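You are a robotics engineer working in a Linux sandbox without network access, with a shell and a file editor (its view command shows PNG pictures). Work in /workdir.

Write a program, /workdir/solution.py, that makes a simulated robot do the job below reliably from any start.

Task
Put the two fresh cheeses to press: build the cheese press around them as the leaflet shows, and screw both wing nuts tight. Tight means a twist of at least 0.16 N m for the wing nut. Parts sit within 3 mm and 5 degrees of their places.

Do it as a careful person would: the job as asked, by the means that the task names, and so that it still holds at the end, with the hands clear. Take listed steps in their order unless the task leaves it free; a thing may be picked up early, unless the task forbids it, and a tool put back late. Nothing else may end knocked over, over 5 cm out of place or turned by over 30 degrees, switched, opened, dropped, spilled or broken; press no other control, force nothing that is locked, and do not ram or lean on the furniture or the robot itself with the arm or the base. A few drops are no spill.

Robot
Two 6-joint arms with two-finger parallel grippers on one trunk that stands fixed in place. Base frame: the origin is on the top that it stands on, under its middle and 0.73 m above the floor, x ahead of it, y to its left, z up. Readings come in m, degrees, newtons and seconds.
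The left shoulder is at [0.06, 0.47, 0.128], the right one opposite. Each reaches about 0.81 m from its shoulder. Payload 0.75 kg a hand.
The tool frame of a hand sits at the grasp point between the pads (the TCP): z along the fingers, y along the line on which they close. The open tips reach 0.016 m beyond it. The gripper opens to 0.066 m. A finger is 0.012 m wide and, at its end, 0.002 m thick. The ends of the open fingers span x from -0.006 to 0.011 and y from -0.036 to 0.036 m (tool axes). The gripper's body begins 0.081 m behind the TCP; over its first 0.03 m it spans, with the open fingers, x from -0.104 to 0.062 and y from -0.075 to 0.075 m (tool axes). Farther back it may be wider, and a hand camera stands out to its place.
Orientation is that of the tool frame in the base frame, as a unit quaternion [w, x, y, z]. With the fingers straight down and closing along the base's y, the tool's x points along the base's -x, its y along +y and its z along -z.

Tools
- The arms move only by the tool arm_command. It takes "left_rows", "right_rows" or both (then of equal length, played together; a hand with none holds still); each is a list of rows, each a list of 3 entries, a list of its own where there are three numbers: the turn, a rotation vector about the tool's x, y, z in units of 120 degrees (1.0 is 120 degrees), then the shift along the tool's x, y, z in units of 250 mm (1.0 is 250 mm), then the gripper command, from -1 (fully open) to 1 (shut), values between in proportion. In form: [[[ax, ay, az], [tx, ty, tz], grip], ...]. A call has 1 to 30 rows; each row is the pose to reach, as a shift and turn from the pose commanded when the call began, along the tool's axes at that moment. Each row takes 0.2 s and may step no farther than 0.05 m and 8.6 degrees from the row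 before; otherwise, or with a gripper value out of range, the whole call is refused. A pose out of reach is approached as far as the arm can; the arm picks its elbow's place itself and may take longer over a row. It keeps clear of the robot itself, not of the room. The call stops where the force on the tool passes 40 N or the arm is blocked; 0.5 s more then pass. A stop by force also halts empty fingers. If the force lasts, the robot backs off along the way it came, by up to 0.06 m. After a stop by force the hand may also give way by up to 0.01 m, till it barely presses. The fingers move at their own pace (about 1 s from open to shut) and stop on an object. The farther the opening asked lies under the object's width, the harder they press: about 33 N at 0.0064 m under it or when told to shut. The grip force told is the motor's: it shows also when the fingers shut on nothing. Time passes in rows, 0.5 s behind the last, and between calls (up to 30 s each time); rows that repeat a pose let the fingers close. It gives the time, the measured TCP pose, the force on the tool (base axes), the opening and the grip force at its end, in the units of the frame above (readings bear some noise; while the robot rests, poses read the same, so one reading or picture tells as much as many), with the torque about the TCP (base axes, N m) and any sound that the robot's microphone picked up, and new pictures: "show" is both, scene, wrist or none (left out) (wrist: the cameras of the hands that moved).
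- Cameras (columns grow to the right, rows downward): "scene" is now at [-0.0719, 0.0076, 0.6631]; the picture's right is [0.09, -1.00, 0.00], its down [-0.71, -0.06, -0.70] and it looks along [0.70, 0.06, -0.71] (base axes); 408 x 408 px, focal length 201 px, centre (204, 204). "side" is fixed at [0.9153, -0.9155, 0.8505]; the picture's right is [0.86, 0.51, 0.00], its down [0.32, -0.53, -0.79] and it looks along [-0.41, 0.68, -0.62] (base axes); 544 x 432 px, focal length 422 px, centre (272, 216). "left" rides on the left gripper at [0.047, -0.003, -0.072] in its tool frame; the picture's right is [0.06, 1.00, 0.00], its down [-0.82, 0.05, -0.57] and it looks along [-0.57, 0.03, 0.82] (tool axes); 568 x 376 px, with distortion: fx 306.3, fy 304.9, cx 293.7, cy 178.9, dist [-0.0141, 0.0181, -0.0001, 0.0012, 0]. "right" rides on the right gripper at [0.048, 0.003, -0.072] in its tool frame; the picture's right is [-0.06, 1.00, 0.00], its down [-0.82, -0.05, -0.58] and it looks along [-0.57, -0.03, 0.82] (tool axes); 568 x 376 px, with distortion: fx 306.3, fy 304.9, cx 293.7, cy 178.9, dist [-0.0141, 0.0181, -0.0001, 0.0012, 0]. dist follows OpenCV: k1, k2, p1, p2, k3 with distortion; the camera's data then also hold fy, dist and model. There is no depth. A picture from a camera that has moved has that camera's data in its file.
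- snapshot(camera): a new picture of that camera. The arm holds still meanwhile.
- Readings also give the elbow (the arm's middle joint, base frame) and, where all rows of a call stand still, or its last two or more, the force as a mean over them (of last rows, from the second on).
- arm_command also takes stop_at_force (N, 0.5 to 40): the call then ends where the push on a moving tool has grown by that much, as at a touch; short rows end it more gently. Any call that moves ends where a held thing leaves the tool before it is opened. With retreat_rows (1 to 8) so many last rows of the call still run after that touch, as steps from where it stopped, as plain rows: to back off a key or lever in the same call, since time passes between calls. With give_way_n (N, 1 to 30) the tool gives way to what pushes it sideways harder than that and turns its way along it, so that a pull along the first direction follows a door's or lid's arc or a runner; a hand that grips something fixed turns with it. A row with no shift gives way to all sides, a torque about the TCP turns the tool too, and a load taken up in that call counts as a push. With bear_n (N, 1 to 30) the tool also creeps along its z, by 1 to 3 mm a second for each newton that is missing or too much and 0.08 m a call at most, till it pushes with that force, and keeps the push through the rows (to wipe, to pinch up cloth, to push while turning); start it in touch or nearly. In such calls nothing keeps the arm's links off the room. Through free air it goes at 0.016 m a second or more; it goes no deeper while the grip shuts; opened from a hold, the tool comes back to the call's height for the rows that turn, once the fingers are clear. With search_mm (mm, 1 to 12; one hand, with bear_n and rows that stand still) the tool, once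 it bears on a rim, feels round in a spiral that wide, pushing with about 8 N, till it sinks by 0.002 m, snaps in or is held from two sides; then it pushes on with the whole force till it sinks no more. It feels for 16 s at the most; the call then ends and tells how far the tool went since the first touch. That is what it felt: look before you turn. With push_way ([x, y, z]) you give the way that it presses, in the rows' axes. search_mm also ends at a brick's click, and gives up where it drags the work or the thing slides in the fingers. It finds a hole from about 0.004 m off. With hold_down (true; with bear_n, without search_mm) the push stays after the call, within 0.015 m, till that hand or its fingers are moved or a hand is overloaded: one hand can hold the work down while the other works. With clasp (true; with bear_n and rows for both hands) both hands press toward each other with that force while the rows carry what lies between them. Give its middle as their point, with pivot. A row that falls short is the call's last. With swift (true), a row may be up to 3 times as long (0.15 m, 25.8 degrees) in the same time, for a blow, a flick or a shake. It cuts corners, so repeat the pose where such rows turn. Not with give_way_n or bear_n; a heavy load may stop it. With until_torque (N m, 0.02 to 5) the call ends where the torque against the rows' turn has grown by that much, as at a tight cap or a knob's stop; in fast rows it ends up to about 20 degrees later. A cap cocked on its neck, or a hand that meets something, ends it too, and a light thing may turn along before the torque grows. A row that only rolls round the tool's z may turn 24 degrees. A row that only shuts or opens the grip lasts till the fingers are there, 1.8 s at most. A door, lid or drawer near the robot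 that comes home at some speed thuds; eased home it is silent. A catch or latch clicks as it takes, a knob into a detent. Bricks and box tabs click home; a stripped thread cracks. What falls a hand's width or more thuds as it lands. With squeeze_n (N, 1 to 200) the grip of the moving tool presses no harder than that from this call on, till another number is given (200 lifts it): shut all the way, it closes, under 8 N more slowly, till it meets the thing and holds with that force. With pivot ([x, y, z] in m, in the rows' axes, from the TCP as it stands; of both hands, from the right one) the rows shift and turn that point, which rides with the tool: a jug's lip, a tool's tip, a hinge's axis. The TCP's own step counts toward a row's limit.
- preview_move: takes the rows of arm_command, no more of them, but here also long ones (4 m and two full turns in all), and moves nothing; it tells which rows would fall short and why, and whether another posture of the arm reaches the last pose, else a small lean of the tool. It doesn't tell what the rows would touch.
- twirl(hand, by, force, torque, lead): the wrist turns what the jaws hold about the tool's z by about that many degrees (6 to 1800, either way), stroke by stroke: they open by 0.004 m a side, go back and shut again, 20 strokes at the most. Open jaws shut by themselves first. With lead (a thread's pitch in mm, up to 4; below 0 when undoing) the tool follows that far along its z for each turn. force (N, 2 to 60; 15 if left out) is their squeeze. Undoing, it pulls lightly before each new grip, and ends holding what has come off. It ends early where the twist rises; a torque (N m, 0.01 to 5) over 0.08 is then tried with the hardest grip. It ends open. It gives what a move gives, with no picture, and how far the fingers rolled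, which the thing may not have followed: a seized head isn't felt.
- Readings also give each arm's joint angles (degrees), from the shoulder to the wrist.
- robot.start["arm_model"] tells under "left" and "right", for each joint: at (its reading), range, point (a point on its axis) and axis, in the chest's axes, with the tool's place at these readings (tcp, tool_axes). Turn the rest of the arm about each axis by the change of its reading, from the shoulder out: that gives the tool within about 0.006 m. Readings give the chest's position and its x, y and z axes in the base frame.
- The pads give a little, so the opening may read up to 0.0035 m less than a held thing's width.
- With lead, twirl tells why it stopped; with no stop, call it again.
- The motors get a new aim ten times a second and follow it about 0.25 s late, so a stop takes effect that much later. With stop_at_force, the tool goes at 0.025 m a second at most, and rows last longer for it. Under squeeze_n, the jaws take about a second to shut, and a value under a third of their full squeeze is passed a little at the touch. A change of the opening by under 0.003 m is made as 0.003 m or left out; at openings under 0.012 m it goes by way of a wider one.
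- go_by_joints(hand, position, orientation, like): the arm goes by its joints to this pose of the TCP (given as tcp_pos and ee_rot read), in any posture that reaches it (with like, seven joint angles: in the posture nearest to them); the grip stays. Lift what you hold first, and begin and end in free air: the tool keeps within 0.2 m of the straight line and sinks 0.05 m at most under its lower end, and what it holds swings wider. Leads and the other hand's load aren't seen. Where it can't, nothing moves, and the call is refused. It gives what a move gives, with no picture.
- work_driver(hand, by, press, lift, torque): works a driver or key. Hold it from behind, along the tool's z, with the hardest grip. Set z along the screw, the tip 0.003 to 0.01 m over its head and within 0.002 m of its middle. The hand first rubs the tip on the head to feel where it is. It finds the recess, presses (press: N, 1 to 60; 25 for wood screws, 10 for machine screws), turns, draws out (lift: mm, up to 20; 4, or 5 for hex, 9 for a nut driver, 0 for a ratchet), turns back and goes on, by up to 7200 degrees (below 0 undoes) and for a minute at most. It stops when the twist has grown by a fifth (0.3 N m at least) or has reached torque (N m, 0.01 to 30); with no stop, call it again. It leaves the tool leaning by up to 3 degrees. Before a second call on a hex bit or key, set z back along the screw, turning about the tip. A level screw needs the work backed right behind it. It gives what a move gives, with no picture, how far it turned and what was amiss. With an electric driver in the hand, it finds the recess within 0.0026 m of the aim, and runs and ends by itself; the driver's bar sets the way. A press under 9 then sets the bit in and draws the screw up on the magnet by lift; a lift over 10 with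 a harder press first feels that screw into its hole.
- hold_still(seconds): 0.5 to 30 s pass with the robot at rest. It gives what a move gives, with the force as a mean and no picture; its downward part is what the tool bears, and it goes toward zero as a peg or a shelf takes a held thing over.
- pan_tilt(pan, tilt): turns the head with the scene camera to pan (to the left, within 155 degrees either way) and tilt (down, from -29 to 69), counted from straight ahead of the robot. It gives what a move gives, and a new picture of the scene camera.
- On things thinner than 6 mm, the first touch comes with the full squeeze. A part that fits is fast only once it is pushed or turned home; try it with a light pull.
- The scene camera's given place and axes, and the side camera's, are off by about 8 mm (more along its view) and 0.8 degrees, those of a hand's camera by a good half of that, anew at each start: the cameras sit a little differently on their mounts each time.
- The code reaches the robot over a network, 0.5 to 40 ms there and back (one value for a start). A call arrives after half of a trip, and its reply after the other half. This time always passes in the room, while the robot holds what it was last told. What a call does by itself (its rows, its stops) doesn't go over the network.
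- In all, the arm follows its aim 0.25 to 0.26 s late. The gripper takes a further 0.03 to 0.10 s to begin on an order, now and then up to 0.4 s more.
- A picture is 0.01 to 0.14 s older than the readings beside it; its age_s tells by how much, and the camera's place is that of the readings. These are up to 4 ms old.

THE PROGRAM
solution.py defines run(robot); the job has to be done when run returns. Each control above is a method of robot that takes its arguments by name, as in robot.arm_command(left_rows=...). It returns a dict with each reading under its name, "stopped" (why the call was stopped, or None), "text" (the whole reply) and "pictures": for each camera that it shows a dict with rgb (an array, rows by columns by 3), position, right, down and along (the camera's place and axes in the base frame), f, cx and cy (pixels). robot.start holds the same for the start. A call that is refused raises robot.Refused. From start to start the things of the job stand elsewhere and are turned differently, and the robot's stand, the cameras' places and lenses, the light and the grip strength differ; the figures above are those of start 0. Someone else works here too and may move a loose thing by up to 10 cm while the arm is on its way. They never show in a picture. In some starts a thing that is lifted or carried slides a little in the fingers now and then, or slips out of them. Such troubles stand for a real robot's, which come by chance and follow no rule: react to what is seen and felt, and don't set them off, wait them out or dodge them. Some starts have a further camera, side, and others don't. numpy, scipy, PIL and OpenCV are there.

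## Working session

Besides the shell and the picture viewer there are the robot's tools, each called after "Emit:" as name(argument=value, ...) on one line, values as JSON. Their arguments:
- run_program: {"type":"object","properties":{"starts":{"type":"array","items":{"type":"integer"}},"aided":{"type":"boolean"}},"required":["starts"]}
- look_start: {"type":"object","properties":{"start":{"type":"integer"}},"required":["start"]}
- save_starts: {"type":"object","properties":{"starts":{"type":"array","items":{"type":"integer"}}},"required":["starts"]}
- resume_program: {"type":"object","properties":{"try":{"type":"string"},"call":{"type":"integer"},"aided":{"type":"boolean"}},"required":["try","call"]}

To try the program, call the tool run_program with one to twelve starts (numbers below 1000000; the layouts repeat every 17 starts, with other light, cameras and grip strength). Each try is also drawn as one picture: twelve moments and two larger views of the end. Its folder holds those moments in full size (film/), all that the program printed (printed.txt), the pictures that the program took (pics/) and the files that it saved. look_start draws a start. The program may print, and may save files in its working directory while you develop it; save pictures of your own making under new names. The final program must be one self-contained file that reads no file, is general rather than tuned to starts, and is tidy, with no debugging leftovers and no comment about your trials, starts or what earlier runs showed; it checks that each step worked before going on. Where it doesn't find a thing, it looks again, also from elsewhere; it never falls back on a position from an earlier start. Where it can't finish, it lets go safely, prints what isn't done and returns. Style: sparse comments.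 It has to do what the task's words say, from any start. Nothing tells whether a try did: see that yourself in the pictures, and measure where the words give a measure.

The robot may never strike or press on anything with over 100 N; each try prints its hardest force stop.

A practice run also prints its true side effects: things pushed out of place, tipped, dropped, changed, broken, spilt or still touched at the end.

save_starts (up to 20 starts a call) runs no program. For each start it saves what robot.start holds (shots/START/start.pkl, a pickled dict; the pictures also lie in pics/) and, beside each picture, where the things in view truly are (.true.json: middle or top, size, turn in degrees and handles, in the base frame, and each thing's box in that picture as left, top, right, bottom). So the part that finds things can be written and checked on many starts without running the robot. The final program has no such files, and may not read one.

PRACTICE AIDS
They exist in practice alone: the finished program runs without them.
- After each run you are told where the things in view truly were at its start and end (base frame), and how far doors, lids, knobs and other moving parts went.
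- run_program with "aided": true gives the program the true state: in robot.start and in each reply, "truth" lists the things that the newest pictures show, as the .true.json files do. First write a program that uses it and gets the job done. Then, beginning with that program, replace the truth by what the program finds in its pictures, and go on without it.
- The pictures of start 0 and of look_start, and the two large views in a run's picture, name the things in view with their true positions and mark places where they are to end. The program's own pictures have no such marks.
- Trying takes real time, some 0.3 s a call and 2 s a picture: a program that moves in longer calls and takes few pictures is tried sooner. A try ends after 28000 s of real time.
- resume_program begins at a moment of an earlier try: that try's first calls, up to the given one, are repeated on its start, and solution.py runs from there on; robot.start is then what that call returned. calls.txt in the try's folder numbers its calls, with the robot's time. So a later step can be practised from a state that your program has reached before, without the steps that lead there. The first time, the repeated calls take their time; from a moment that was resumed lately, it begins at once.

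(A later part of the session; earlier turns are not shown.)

```bash
cd /workdir; ls; ls dev dev/src; wc -l dev/src/*; cat dev/src/a_geom.py dev/src/b_shapes.py dev/src/c_kinds.py
```

```text
dev
pics
runs
shots
solution.py
start0
dev:
__pycache__
build.sh
cams.pkl
cams2.pkl
dv.py
err11.pkl
err7.pkl
err8.pkl
ex.py
geo.py
geom.pkl
kc.py
kin.py
lib.py
m.png
mont.py
rec.py
sides_a.png
sides_b.png
src
t1.py
t10.py
t11.py
t12.py
t13.py
t14.py
t2.py
t3.py
t4.py
t5.py
t6.py
t7.py
t8.py
t9.py
tab.py

dev/src:
a_geom.py
b_shapes.py
c_kinds.py
d_arm.py
e_view.py
f_belief.py
   93 dev/src/a_geom.py
  105 dev/src/b_shapes.py
   47 dev/src/c_kinds.py
  120 dev/src/d_arm.py
  183 dev/src/e_view.py
   79 dev/src/f_belief.py
  627 total
"""Builds the cheese press around the two cheeses and tightens its wing nuts.

Every part has a small solid model that is fitted to the edges in the hand cameras' pictures.
One Kalman filter holds the poses of the parts together with the errors of both arms and their
cameras, so each picture also calibrates the robot. Lengths are in metres, angles in degrees.
"""
from functools import cached_property
from itertools import product

import cv2
import numpy as np
from scipy.linalg import block_diag
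from scipy.spatial import ConvexHull
from scipy.spatial.transform import Rotation

MM = 0.001
X, Y, Z = np.eye(3)


class Trouble(Exception):
    """A step did not work."""


# ---------------------------------------------------------------- geometry

def unit(v):
    return v / (np.linalg.norm(v, axis=-1, keepdims=True) + 1e-12)


def norm(v):
    return float(np.linalg.norm(v))


def turn(rotation):
    return cv2.Rodrigues(np.radians(np.asarray(rotation, float)))[0]


def rotvec(R):
    return Rotation.from_matrix(R).as_rotvec(degrees=True)


def pose(p=(0, 0, 0), R=np.eye(3)):
    T = np.eye(4)
    T[:3, :3], T[:3, 3] = R, p
    return T


def flat(x, y, z=0.0, yaw=0.0):
    return pose((x, y, z), turn(Z * yaw))


def inv(T):
    return pose(-T[:3, :3].T @ T[:3, 3], T[:3, :3].T)


def apply(T, points):
    return np.asarray(points) @ T[:3, :3].T + T[:3, 3]


def shifted(T, shift):
    return pose(T[:3, 3] + shift, T[:3, :3])


def turned(T, rotation, about):
    R = turn(rotation)
    return pose(about + R @ (T[:3, 3] - about), R @ T[:3, :3])


def nudged(T, step):
    """T after a step of three shifts (mm) and three turns about its own origin."""
    return pose(T[:3, 3] + step[:3] * MM, turn(step[3:]) @ T[:3, :3])


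def step_to(A, B):
    return np.r_[(B[:3, 3] - A[:3, 3]) / MM, rotvec(B[:3, :3] @ A[:3, :3].T)]


def angle(a, b):
    return float(np.degrees(np.arccos(np.clip(unit(a) @ unit(b), -1, 1))))


def heading(v):
    return float(np.degrees(np.arctan2(v[1], v[0])))


def wrap(a, period=360.0):
    return (a + period / 2) % period - period / 2


def turn_onto(a, b):
    return unit(np.cross(a, b)) * angle(a, b)


# ---------------------------------------------------------------- shapes

def ring(r, z, x=0.0, y=0.0, n=32):
    a = np.arange(n) * 2 * np.pi / n
    r = r * (1 + 1 / np.cos(np.pi / n)) / 2
    return np.c_[x + r * np.cos(a), y + r * np.sin(a), np.full(n, z)] * MM


def lathe(*profile, x=0.0, y=0.0):
    return np.vstack([ring(r, z, x, y) for r, z in profile])


def drum(r, z0, z1, x=0.0, y=0.0):
    return lathe((r, z0), (r, z1), x=x, y=y)


def slab(length, width, z0, z1, corner=0.0):
    dx, dy = length / 2 - corner, width / 2 - corner
    return np.vstack([ring(corner, z, sx * dx, sy * dy, 20)
                      for z in (z0, z1) for sx in (-1, 1) for sy in (-1, 1)])


def mirrored(points, axis):
    return points * (1 - 2 * axis)


class Hull:
    def __init__(self, points):
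        hull = ConvexHull(points)
        self.corners = points[hull.vertices]
        self.planes = np.unique(hull.equations.round(6), axis=0)
        face = np.repeat(np.arange(len(hull.simplices)), 3)
        k = np.tile(np.arange(3), len(hull.simplices))
        other = hull.neighbors[face, k]
        n1, n2 = hull.equations[face, :3], hull.equations[other, :3]
        bend = (n1 * n2).sum(1)
        keep = (face < other) & (bend < 0.9999)
        self.a = points[hull.simplices[face, (k + 1) % 3]][keep]
        self.b = points[hull.simplices[face, (k + 2) % 3]][keep]
        self.n1, self.n2, self.sharp = n1[keep], n2[keep], bend[keep] < 0.5
        self.centre = (points.min(0) + points.max(0)) / 2
        self.radius = np.linalg.norm(points - self.centre, axis=1).max()

    def span(self, eye, rays, grow):
        """The stretch of each ray (0 at the eye, 1 at its end) that lies inside."""
        height = self.planes[:, :3] @ eye + self.planes[:, 3] - grow
        rate = rays @ self.planes[:, :3].T
        t = -height / np.where(np.abs(rate) < 1e-12, 1e-12, rate)
        return np.where(rate < 0, t, 0).max(1), np.where(rate >= 0, t, 1).min(1).clip(max=1)

    def depth(self, points):
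        return (points @ self.planes[:, :3].T + self.planes[:, 3]).max(-1)


class Solid(Hull):
    """A convex body of one material, less its convex hollows."""

    def __init__(self, skin, points, *hollows):
        super().__init__(points)
        self.skin, self.hollows = skin, [Hull(h) for h in hollows]
        self.walls = [h.planes[np.abs(h.planes[:, None] - self.planes).max(2).min(1) > 1e-5]
                      for h in self.hollows]

    def distance(self, points):
        return np.max([self.depth(points)] + [-(points @ w[:, :3].T + w[:, 3]).max(-1)
                                              for w in self.walls], axis=0)

    def hides(self, eye, points):
        rays = points - eye
        length = np.linalg.norm(rays, axis=1)
        off = np.linalg.norm(np.cross(rays, self.centre - eye), axis=1) / length
        hidden = off < self.radius
        near = rays[hidden]
        if not len(near):
            return hidden
        t0, t1 = self.span(eye, near, -0.15 * MM)
        inside = t1 - t0
        for hollow in self.hollows:
            h0, h1 = hollow.span(eye, near, 0.15 * MM)
            inside -= np.clip(np.minimum(t1, h1) - np.maximum(t0, h0), 0, None)
        hidden[hidden] = inside * length[hidden] > 0.1 * MM
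        return hidden

    def outline(self, eye, spacing):
        """Points on the outline and the sharp edges: place, direction, outward side, is outline."""
        found = []
        for hull in [self] + self.hollows:
            front1 = ((eye - hull.a) * hull.n1).sum(1) > 0
            front2 = ((eye - hull.a) * hull.n2).sum(1) > 0
            if hull is self:
                rim = front1 != front2
                use, side = rim | (hull.sharp & front1), hull.n1 + hull.n2
            else:
                use = hull.sharp & (self.depth(hull.a) > -1e-5) & (self.depth(hull.b) > -1e-5)
                side = -np.where(np.abs(hull.n1[:, 2:]) < 0.5, hull.n1, hull.n2)
                rim = ((eye - hull.a) * side).sum(1) < 0
            a, along = hull.a[use], (hull.b - hull.a)[use]
            ends = np.r_[0, np.cumsum(np.linalg.norm(along, axis=1))]
            at = np.arange(spacing / 2, ends[-1], spacing)
            i = np.searchsorted(ends, at) - 1
            t = (at - ends[i]) / (ends[i + 1] - ends[i])
            found.append((a[i] + along[i] * t[:, None], unit(along[i]), side[use][i], rim[use][i]))
        return [np.concatenate(column) for column in zip(*found)]


# ---------------------------------------------------------------- the parts (sizes in mm)

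class Kind:
    """A sort of part. It looks the same after a turn by `spin` about its z (0: it is round)."""

    def __init__(self, name, spin, *solids, flips=False):
        self.name, self.spin, self.solids, self.flips = name, spin, solids, flips
        self.corners = np.vstack([solid.corners for solid in solids])
        self.half = np.abs(self.corners).max(0)
        self.radius = np.linalg.norm(self.corners, axis=1).max()

    def distance(self, points):
        return np.min([solid.distance(points) for solid in self.solids], axis=0)


def tube(skin, outer, inner, height):
    return Solid(skin, drum(outer, -height / 2, height / 2), drum(inner, -height / 2, height / 2))


ROD_X, ROD_TOP, DISC_X = 102, 160.5, 39.5
WING = np.array([(x, y, z) for y in (-1.5, 1.5) for x, z in (
    (7, -8.5), (12, -7.5), (20.5, 2.5), (19.5, 8.5), (15, 10.5), (11, 7.5), (7, -0.5))]) * MM
FINGER = np.array([(s * x, y, z) for s in (-1, 1) for x, y, z in (
    (6, 0, 16), (6, 2, 16), (27, 2, -42), (27, 21, -42))]) * MM
KNUCKLE = np.array([(s * x, y, z) for s in (-1, 1) for y in (3, 27) for x, z in (
    (27, -42), (32, -52), (26, -78))]) * MM

TRAY = Kind("tray", 180, Solid("dark wood", slab(240, 300, -5, 5, 12)))
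BASE = Kind("press base", 180,
            Solid("wood", slab(250, 120, 0, 22), slab(172, 92, 18, 22)),
            *[Solid("steel", drum(r, 22, top, x)) for x in (-ROD_X, ROD_X)
              for r, top in ((3.9, ROD_TOP), (9, 24))])
PAN = Kind("whey pan", 180,
           Solid("steel", slab(170, 90, -9, 9, 10), slab(164, 84, -7, 9, 7)),
           *[Solid("steel", drum(25, -7, -3, x)) for x in (-DISC_X, DISC_X)])
HOOP = Kind("hoop", 0, tube("blue", 30, 27.2, 48), flips=True)
CHEESE = Kind("cheese", 0, Solid("cream", lathe((25.4, -15), (25.4, 12.3), (22.7, 15))))
FOLLOWER = Kind("follower", 0, Solid("wood", drum(26, -18, -9)), Solid("wood", drum(9, -9, 18)))
BAR = Kind("bar", 180, Solid("wood", slab(240, 30, -9, 9, 6),
                             *[drum(4.5, -9, 9, x) for x in (-ROD_X, ROD_X)]), flips=True)
SPRING = Kind("spring", 0, tube("red", 9.7, 6.2, 30), flips=True)
COLLAR = Kind("collar", 0, tube("brass", 12, 4.3, 10), flips=True)
NUT = Kind("wing nut", 180, Solid("steel", drum(7.8, -10.5, -0.5), drum(3.8, -10.5, -0.5)),
           Solid("steel", WING), Solid("steel", mirrored(WING, X)))
JAW = Kind("jaw", 360, Solid("black", FINGER), Solid("black", KNUCKLE))
```

```bash
cd /workdir; cat dev/src/d_arm.py dev/src/e_view.py dev/src/f_belief.py
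```

```text
# ---------------------------------------------------------------- arms

SHOULDERS = {"left": np.array([0.06, 0.47, 0.128]), "right": np.array([0.06, -0.47, 0.128])}
JOINT_SIGNS = {"left": np.array([-1, 1, 1, -1, 1, -1]), "right": np.ones(6)}
JOINT_LOW = np.array([-100, -95, 28, -160, 12, -165])
JOINT_HIGH = np.array([100, 66, 160, 160, 121, 165])
UPPER_ARM, FOREARM, HAND = np.array([0.05955, 0, 0.3]), 0.3, 0.1997
FULL_OPENING = 0.066
JOINT_STEP = np.array([0.04, 0.06, 0.08, 0.1, 0.1, 0.15])
# Errors of an arm: its stand (6), its joints after the first (5) and its camera's mount (6).
ARM_DOUBT = np.r_[5, 5, 3, 0.4, 0.4, 0.7, 0.5, 0.5, 2, 2, 2, 3, 3, 8, 0.5, 0.5, 0.5]


def links(q):
    """Elbow, wrist and tool pose as seen from the shoulder."""
    R = turn(Z * q[0]) @ turn(Y * q[1])
    elbow = R @ UPPER_ARM
    R = R @ turn(Y * (q[2] - 90))
    wrist = elbow + FOREARM * R[:, 0]
    R = R @ turn(X * q[3]) @ turn(Y * q[4]) @ turn(X * q[5]) @ turn(Y * 90)
    return elbow, wrist, pose(wrist + HAND * R[:, 2], R)


def joints(T):
    """The elbow-up posture for a tool pose seen from the shoulder, or None."""
    wrist = T[:3, 3] - HAND * T[:3, 2]
    a, b, c = norm(UPPER_ARM), FOREARM, norm(wrist)
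    if c >= a + b:
        return None
    kink, lift, inner = np.degrees([np.arctan2(UPPER_ARM[0], UPPER_ARM[2]),
                                    np.arccos((a * a + c * c - b * b) / (2 * a * c)),
                                    np.arccos((a * a + b * b - c * c) / (2 * a * b))])
    q = [heading(wrist), angle(wrist, Z) - lift - kink, 180 - inner + kink]
    W = (turn(Z * q[0]) @ turn(Y * (q[1] + q[2] - 90))).T @ T[:3, :3] @ turn(Y * -90)
    return np.r_[q, np.degrees([np.arctan2(W[1, 0], -W[2, 0]), np.arccos(np.clip(W[0, 0], -1, 1)),
                                np.arctan2(W[0, 1], W[0, 2])])]


def sag(q):
    upper, fore = np.sin(np.radians([q[1] + 11, q[1] + q[2]]))
    return np.array([0, 1.1 * upper + 0.45 * fore, 0.55 * fore, 0, 0, 0])


class Arm:
    """One arm: its calibration, and commands that make up for sag and joint friction."""

    def __init__(self, side, start):
        self.side, self.shoulder = side, SHOULDERS[side]
        self.errors = np.zeros(len(ARM_DOUBT))
        self.read(start)
        self.mount = inv(self.pose()) @ camera_pose(start["pictures"][side])
        self.aim, self.way, self.opening = self.q, np.zeros(6), FULL_OPENING
        # Per joint: what sag() misses, and half the width of the friction's dead band.
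        self.lag = np.c_[[0, 0.12, 0, 0, 0.15, 0], [0.26, 0.67, 0.45, 0.17, 0.17, 0.28]]
        self.lag_cov = np.tile(np.diag([0.1, 0.07]) ** 2, (6, 1, 1))

    def read(self, reply):
        """Takes the posture that best agrees with both the joint and the tool readings."""
        q = JOINT_SIGNS[self.side] * np.delete(reply[self.side + "_joint angles"], 2)
        R = Rotation.from_quat(np.roll(reply[self.side + "_ee_rot"], -1)).as_matrix()
        T = links(q)[2]
        noise = np.repeat([0.12, 0.06], 3)
        J = np.array([step_to(T, links(q + dq)[2]) / noise for dq in np.eye(6) * 0.05]).T
        miss = step_to(T, pose(reply[self.side + "_tcp_pos"] - self.shoulder, R)) / noise
        self.q = q + 0.05 * np.linalg.solve(J.T @ J + np.eye(6), J.T @ miss)
        self.width = reply[self.side + "_grip_width"]

    def nudge(self, step):
        self.errors = self.errors + step

    def chain(self):
        return [self]

    def stand(self):
        return nudged(pose(self.shoulder), self.errors[:6])

    def pose(self, q=None):
        return self.stand() @ links((self.q if q is None else q) + np.r_[0, self.errors[6:11]])[2]

    def camera(self, q=None):
        return self.pose(q) @ nudged(self.mount, self.errors[11:])

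    def solve(self, T):
        q = joints(inv(self.stand()) @ T)
        if q is None or (q < JOINT_LOW).any() or (q > JOINT_HIGH).any():
            return None
        return q - np.r_[0, self.errors[6:11]]

    def aims(self, path, rest):
        """The commands that lead the joints through the postures of a path.

        A joint that has to move is aimed past its dead band; one at rest is aimed at its middle.
        """
        aims, last, self.way = [], self.q, np.zeros(6)
        for q in path:
            moves = np.abs(q - last) > JOINT_STEP
            self.way = np.where(moves, np.sign(q - last), self.way)
            last = np.where(moves, q, last)
            middle = q - sag(q) - self.lag[:, 0]
            aims.append(middle + self.way * self.lag[:, 1])
        return aims + aims[-1:] + [middle] * rest

    def rows(self, aims):
        origin, self.aim = inv(links(self.aim)[2]), aims[-1]
        grip = float(np.clip(1 - 2 * self.opening / FULL_OPENING, -1, 1))
        return [[(rotvec(T[:3, :3]) / 120).tolist(), (T[:3, 3] / 0.25).tolist(), grip]
                for T in (origin @ links(aim)[2] for aim in aims)]

    def learn_lag(self, before, goal):
        """Learns from where a move through free air has left the joints."""
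        travel = min(norm(self.q - before), 30)
        self.lag_cov = self.lag_cov + np.diag([5e-5 + 1e-4 * travel, 1e-5 * travel])
        for j in np.flatnonzero(self.way):
            h = np.array([1, -self.way[j]])
            spread = self.lag_cov[j] @ h
            gain = spread / (h @ spread + 0.13 ** 2)
            self.lag[j] += gain * np.clip(self.q[j] - goal[j], -0.4, 0.4)
            self.lag_cov[j] -= np.outer(gain, spread)


# ---------------------------------------------------------------- pictures

def camera_pose(picture):
    axes = np.c_[picture["right"], picture["down"], picture["along"]]
    return pose(picture["position"], Rotation.from_matrix(axes).as_matrix())


def jaws(tool, opening):
    return [(JAW, tool @ flat(0, s * opening / 2, 0, 90 - s * 90)) for s in (-1, 1)]


def sample(image, pixels):
    found = cv2.remap(image, pixels.astype(np.float32).reshape(len(pixels), -1, 2), None,
                      cv2.INTER_LINEAR)
    return found.reshape(pixels.shape[:-1] + image.shape[2:])


class View:
    """A picture from a hand's camera."""

    def __init__(self, picture, arm):
        self.arm, self.q, self.width, self.rgb = arm, arm.q, arm.width, picture["rgb"]
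        self.focal = np.array([picture["f"], picture.get("fy", picture["f"])])
        self.centre = np.array([picture["cx"], picture["cy"]]) - 0.5
        self.lens = picture.get("dist", np.zeros(5))
        self.size = np.array(self.rgb.shape[1::-1])
        self.image = cv2.GaussianBlur(self.rgb.astype(np.float32), (0, 0), 0.7)
        self.gy, self.gx = np.gradient(self.image, axis=(0, 1))
        self.spread_edges = {}

    def camera(self):
        return self.arm.camera(self.q)

    def project(self, points):
        """Pixels of points that are given in the camera's frame."""
        xy = points[..., :2] / np.maximum(points[..., 2:], MM)
        r2 = np.minimum((xy * xy).sum(-1, keepdims=True), 2)
        k1, k2, p1, p2, _ = self.lens
        xy = (xy * (1 + k1 * r2 + k2 * r2 * r2) + 2 * xy.prod(-1, keepdims=True) * [p1, p2]
              + (r2 + 2 * xy * xy) * [p2, p1])
        return xy * self.focal + self.centre

    def pixels(self, points):
        return self.project(apply(inv(self.camera()), points))

    def sees(self, points, scenery=()):
        camera = self.camera()
        local = apply(inv(camera), points)
        pixels = self.project(local)
        seen = (local[:, 2] > 0.02) & (pixels > 3).all(1) & (pixels < self.size - 4).all(1)
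        for kind, T in jaws(self.arm.pose(self.q), self.width - 1.5 * MM) + list(scenery):
            eye, moved = apply(inv(T), camera[:3, 3]), apply(inv(T), points)
            for solid in kind.solids:
                if seen.any():
                    seen[seen] = ~solid.hides(eye, moved[seen])
        return seen

    def edge_map(self, blur):
        """How near each pixel is to an edge, for eight directions of the edge's normal."""
        if blur not in self.spread_edges:
            if blur:
                disc = cv2.getStructuringElement(cv2.MORPH_ELLIPSE, (2 * blur - 1,) * 2)
                maps = [cv2.GaussianBlur(cv2.dilate(m, disc), (0, 0), blur)
                        for m in self.edge_map(0)]
            else:
                xx, xy, yy = [np.einsum("ijk,ijk->ij", a, b) for a, b in (
                    (self.gx, self.gx), (self.gx, self.gy), (self.gy, self.gy))]
                turns = np.arange(8, dtype=np.float32) * np.float32(np.pi / 8)
                across = np.sqrt(np.abs([xx * c * c + 2 * xy * c * s + yy * s * s
                                         for c, s in zip(np.cos(turns), np.sin(turns))]))
                maps = np.maximum(across - np.roll(across, 4, axis=0) - 2, 0)
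                maps = maps / (maps + 6)
            self.spread_edges[blur] = np.array(maps)
        return self.spread_edges[blur]

    def nearest_edges(self, pixels, normals, reach):
        """Offset and strength of the likeliest edge along each normal."""
        steps = np.arange(-reach - 1, reach + 1.1, 0.5)
        line = pixels[:, None] + steps[:, None] * normals[:, None]
        gx, gy = sample(self.gx, line), sample(self.gy, line)
        nx, ny = normals.T[:, :, None, None]
        across = np.linalg.norm(gx * nx + gy * ny, axis=2)
        clean = np.maximum(across - np.linalg.norm(gx * ny - gy * nx, axis=2), 0)[:, 2:-2]
        peak = (across[:, 2:-2] >= across[:, 3:-1]) & (across[:, 2:-2] >= across[:, 1:-3])
        merit = peak * np.sqrt(clean) * np.exp(-(steps[2:-2] / reach) ** 2)
        i, best = np.arange(len(pixels)), merit.argmax(1)
        a, b, c = across[i, best], across[i, best + 2], across[i, best + 4]
        offset = steps[best + 2] + np.clip((a - c) / np.minimum(2 * (a - 2 * b + c), -1e-3), -0.5, 0.5)
        return offset, clean[i, best] * peak[i, best]


class Trace:
    """The edges of a part that a view should show, and how they move when the part does."""

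    def __init__(self, view, kind, T, scenery):
        camera = view.camera()
        eye = apply(inv(T), camera[:3, 3])
        spacing = max(3 * norm(eye) / view.focal[0], kind.radius / 45)
        points, along, side, rim = [np.concatenate(column) for column in zip(
            *[solid.outline(eye, spacing) for solid in kind.solids])]
        seen = view.sees(apply(T, points), [(kind, T)] + scenery)
        self.view, self.share = view, (seen & rim).sum() / max(rim.sum(), 1)
        self.points, self.along, self.side, self.rim = points[seen], along[seen], side[seen], rim[seen]
        self.weight = np.where(self.rim, 1, 0.4)
        self.to_camera = inv(camera)
        self.place(T)

    def place(self, T):
        M = self.to_camera @ T
        local = apply(M, self.points)
        self.pixels = self.view.project(local)
        x, y, z = local.T
        flow = np.array([[1 / z, 0 * z, -x / z ** 2], [0 * z, 1 / z, -y / z ** 2]]).transpose(2, 0, 1)
        flow = self.view.focal[:, None] * flow @ self.to_camera[:3, :3]
        tangent, outward = [np.einsum("nij,nj->ni", flow, v @ T[:3, :3].T)
                            for v in (self.along, self.side)]
        normals = unit(tangent[:, ::-1] * [1, -1])
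        self.normals = normals * np.where((normals * outward).sum(1, keepdims=True) < 0, -1, 1)
        lever = self.points @ T[:3, :3].T
        self.flow = np.concatenate([flow * MM, np.radians(np.cross(lever[:, None], flow))], axis=2)

    def blur(self, doubt):
        """The doubt of the edges' places, in pixels."""
        return np.sqrt(np.einsum("nij,jk,nik->n", self.flow, doubt, self.flow).mean())

    def merits(self, steps, blur):
        """How well the edges lie on edges of the picture after each of these steps."""
        some = slice(None, None, len(self.points) // 150 + 1)
        moved = np.rint(self.pixels[some, :, None] + self.flow[some] @ steps.T).astype(int)
        u, v = [moved[:, k].clip(0, self.view.size[k] - 1) for k in (0, 1)]
        way = np.rint(np.arctan2(*self.normals[some].T[::-1]) * 8 / np.pi).astype(int) % 8
        return self.weight[some] @ self.view.edge_map(blur)[way[:, None], v, u] / self.weight[some].sum()


def traces_of(views, kind, T, scenery):
    return [t for t in (Trace(view, kind, T, scenery) for view in views) if len(t.points) >= 15]


def hunt(views, kind, T, doubt, scenery):
    """Searches the range of a doubtful pose for the place where the model's edges fit best."""
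    draws = np.random.default_rng(0).normal(size=(700, 6))
    root, found = np.linalg.cholesky(doubt + np.eye(6) * 1e-6), np.zeros(6)
    for scale in (1.4, 0.7, 0.35, 0.15):
        traces = traces_of(views, kind, nudged(T, root @ found), scenery)
        spread = scale * max([t.blur(doubt) for t in traces], default=0)
        if spread < 1.2:
            break
        steps = np.vstack([np.zeros(6), scale * draws])
        merit = np.mean([t.merits(steps @ root.T, 1 if spread < 5 else 2 if spread < 12 else 4)
                         for t in traces], axis=0)
        found = found + steps[np.argmax(merit * np.exp(-0.008 * ((found + steps) ** 2).sum(1)))]
    return nudged(T, root @ found)


class Fit:
    """The pose near T, within its doubt, at which a model best fits the edges in some views."""

    def __init__(self, views, kind, T, doubt, scenery):
        self.kind, self.merit, self.share = kind, 0.0, 0.0
        self.pose = hunt(views, kind, T, doubt, scenery)
        # The seventh unknown is how far bright or dark outlines seem to swell, in pixels.
        prior = block_diag(np.linalg.inv(doubt + np.eye(6) * 1e-6), 1 / 0.2 ** 2)
        for reach in (4, 3, 2, 2):
            traces = traces_of(views, kind, self.pose, scenery)
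            if not traces:
                return
            offset, strength = np.hstack([t.view.nearest_edges(t.pixels, t.normals, reach)
                                          for t in traces])
            J = np.vstack([np.c_[np.einsum("ni,nij->nj", t.normals, t.flow), t.rim] for t in traces])
            expected = np.concatenate([t.weight for t in traces])
            found = expected * np.clip((strength - 2.5) / 8, 0, 1)
            step, pull = np.zeros(7), prior @ np.r_[step_to(self.pose, T), 0]
            for width in (1, 0.7, 0.5, 0.35, 0.35):
                weight = found / (1 + ((offset - J @ step) / (width * reach)) ** 2) ** 2 / 0.5 ** 2
                H, b = J.T @ (J * weight[:, None]), J.T @ (weight * offset)
                step = np.linalg.solve(H + prior, b + pull)
            anchor, self.pose = self.pose, nudged(self.pose, step[:6])
        self.merit = found @ np.exp(-(offset - J @ step) ** 2) / expected.sum()
        self.share = max(t.share for t in traces)
        cov = np.linalg.inv(H + np.diag([1e-4] * 6 + [prior[6, 6]]))
        self.anchor, self.step, self.cov = anchor, (cov @ b)[:6], cov[:6, :6]


# ---------------------------------------------------------------- what is believed

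def doubt(shift, rise, tilt, yaw):
    return np.diag(np.square([shift, shift, rise, tilt, tilt, yaw], dtype=float))


class Thing:
    """A part, with its pose in the frame of its parent: a hand, another part or the room."""

    def __init__(self, kind, T):
        self.kind, self.local, self.parent = kind, T, None

    def pose(self):
        return self.parent.pose() @ self.local if self.parent else self.local

    def chain(self):
        return [self] + (self.parent.chain() if self.parent else [])

    def nudge(self, step):
        self.local = nudged(self.local, step)


class Belief:
    """A Kalman filter over arms and things; each keeps its own mean, this keeps the covariance."""

    def __init__(self):
        self.slots, self.cov = {}, np.zeros((0, 0))

    def reset(self, member, cov):
        if member not in self.slots:
            self.slots[member] = len(self.cov) + np.arange(len(cov))
            self.cov = block_diag(self.cov, cov)
        slot = self.slots[member]
        self.cov[slot] = self.cov[:, slot] = 0
        self.loosen(member, cov)

    def loosen(self, member, cov):
        self.cov[np.ix_(self.slots[member], self.slots[member])] += cov

    def slope(self, measure, members):
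        value = measure()
        J = np.zeros((len(value), len(self.cov)))
        for member in set(members):
            slot = self.slots[member]
            for column, step in zip(slot, np.eye(len(slot)) * 0.01):
                member.nudge(step)
                J[:, column] = (measure() - value) / 0.01
                member.nudge(-step)
        return J

    def correct(self, J, miss, noise):
        """Takes a measurement in, unless it is far from all that is believed."""
        spread = self.cov @ J.T
        weight = np.linalg.inv(J @ spread + noise)
        if miss @ weight @ miss > 60:
            return False
        step = spread @ weight @ miss
        for member, slot in self.slots.items():
            member.nudge(step[slot])
        self.cov -= spread @ weight @ spread.T
        self.cov = (self.cov + self.cov.T) / 2
        return True

    def observe(self, view, thing, scenery, least):
        """Fits a thing to a view and takes the fit in if its merit is at least `least`."""
        camera, T = view.camera(), thing.pose()
        J = self.slope(lambda: step_to(T, camera @ inv(view.camera()) @ thing.pose()),
                       [view.arm] + thing.chain())
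        lever = np.eye(6)
        lever[:3, 3:] = np.radians(np.cross(T[:3, 3] - camera[:3, 3], np.eye(3))) / MM
        jitter = doubt(0.12, 0.12, 0.1, 0.1)
        if view.arm not in thing.chain():
            jitter += lever @ doubt(0.12, 0.12, 0.05, 0.05) @ lever.T
        fit = Fit([view], thing.kind, T, J @ self.cov @ J.T + jitter, scenery)
        fit.taken = fit.merit >= least and self.correct(
            J, step_to(T, fit.anchor) + fit.step, fit.cov + jitter)
        return fit
```

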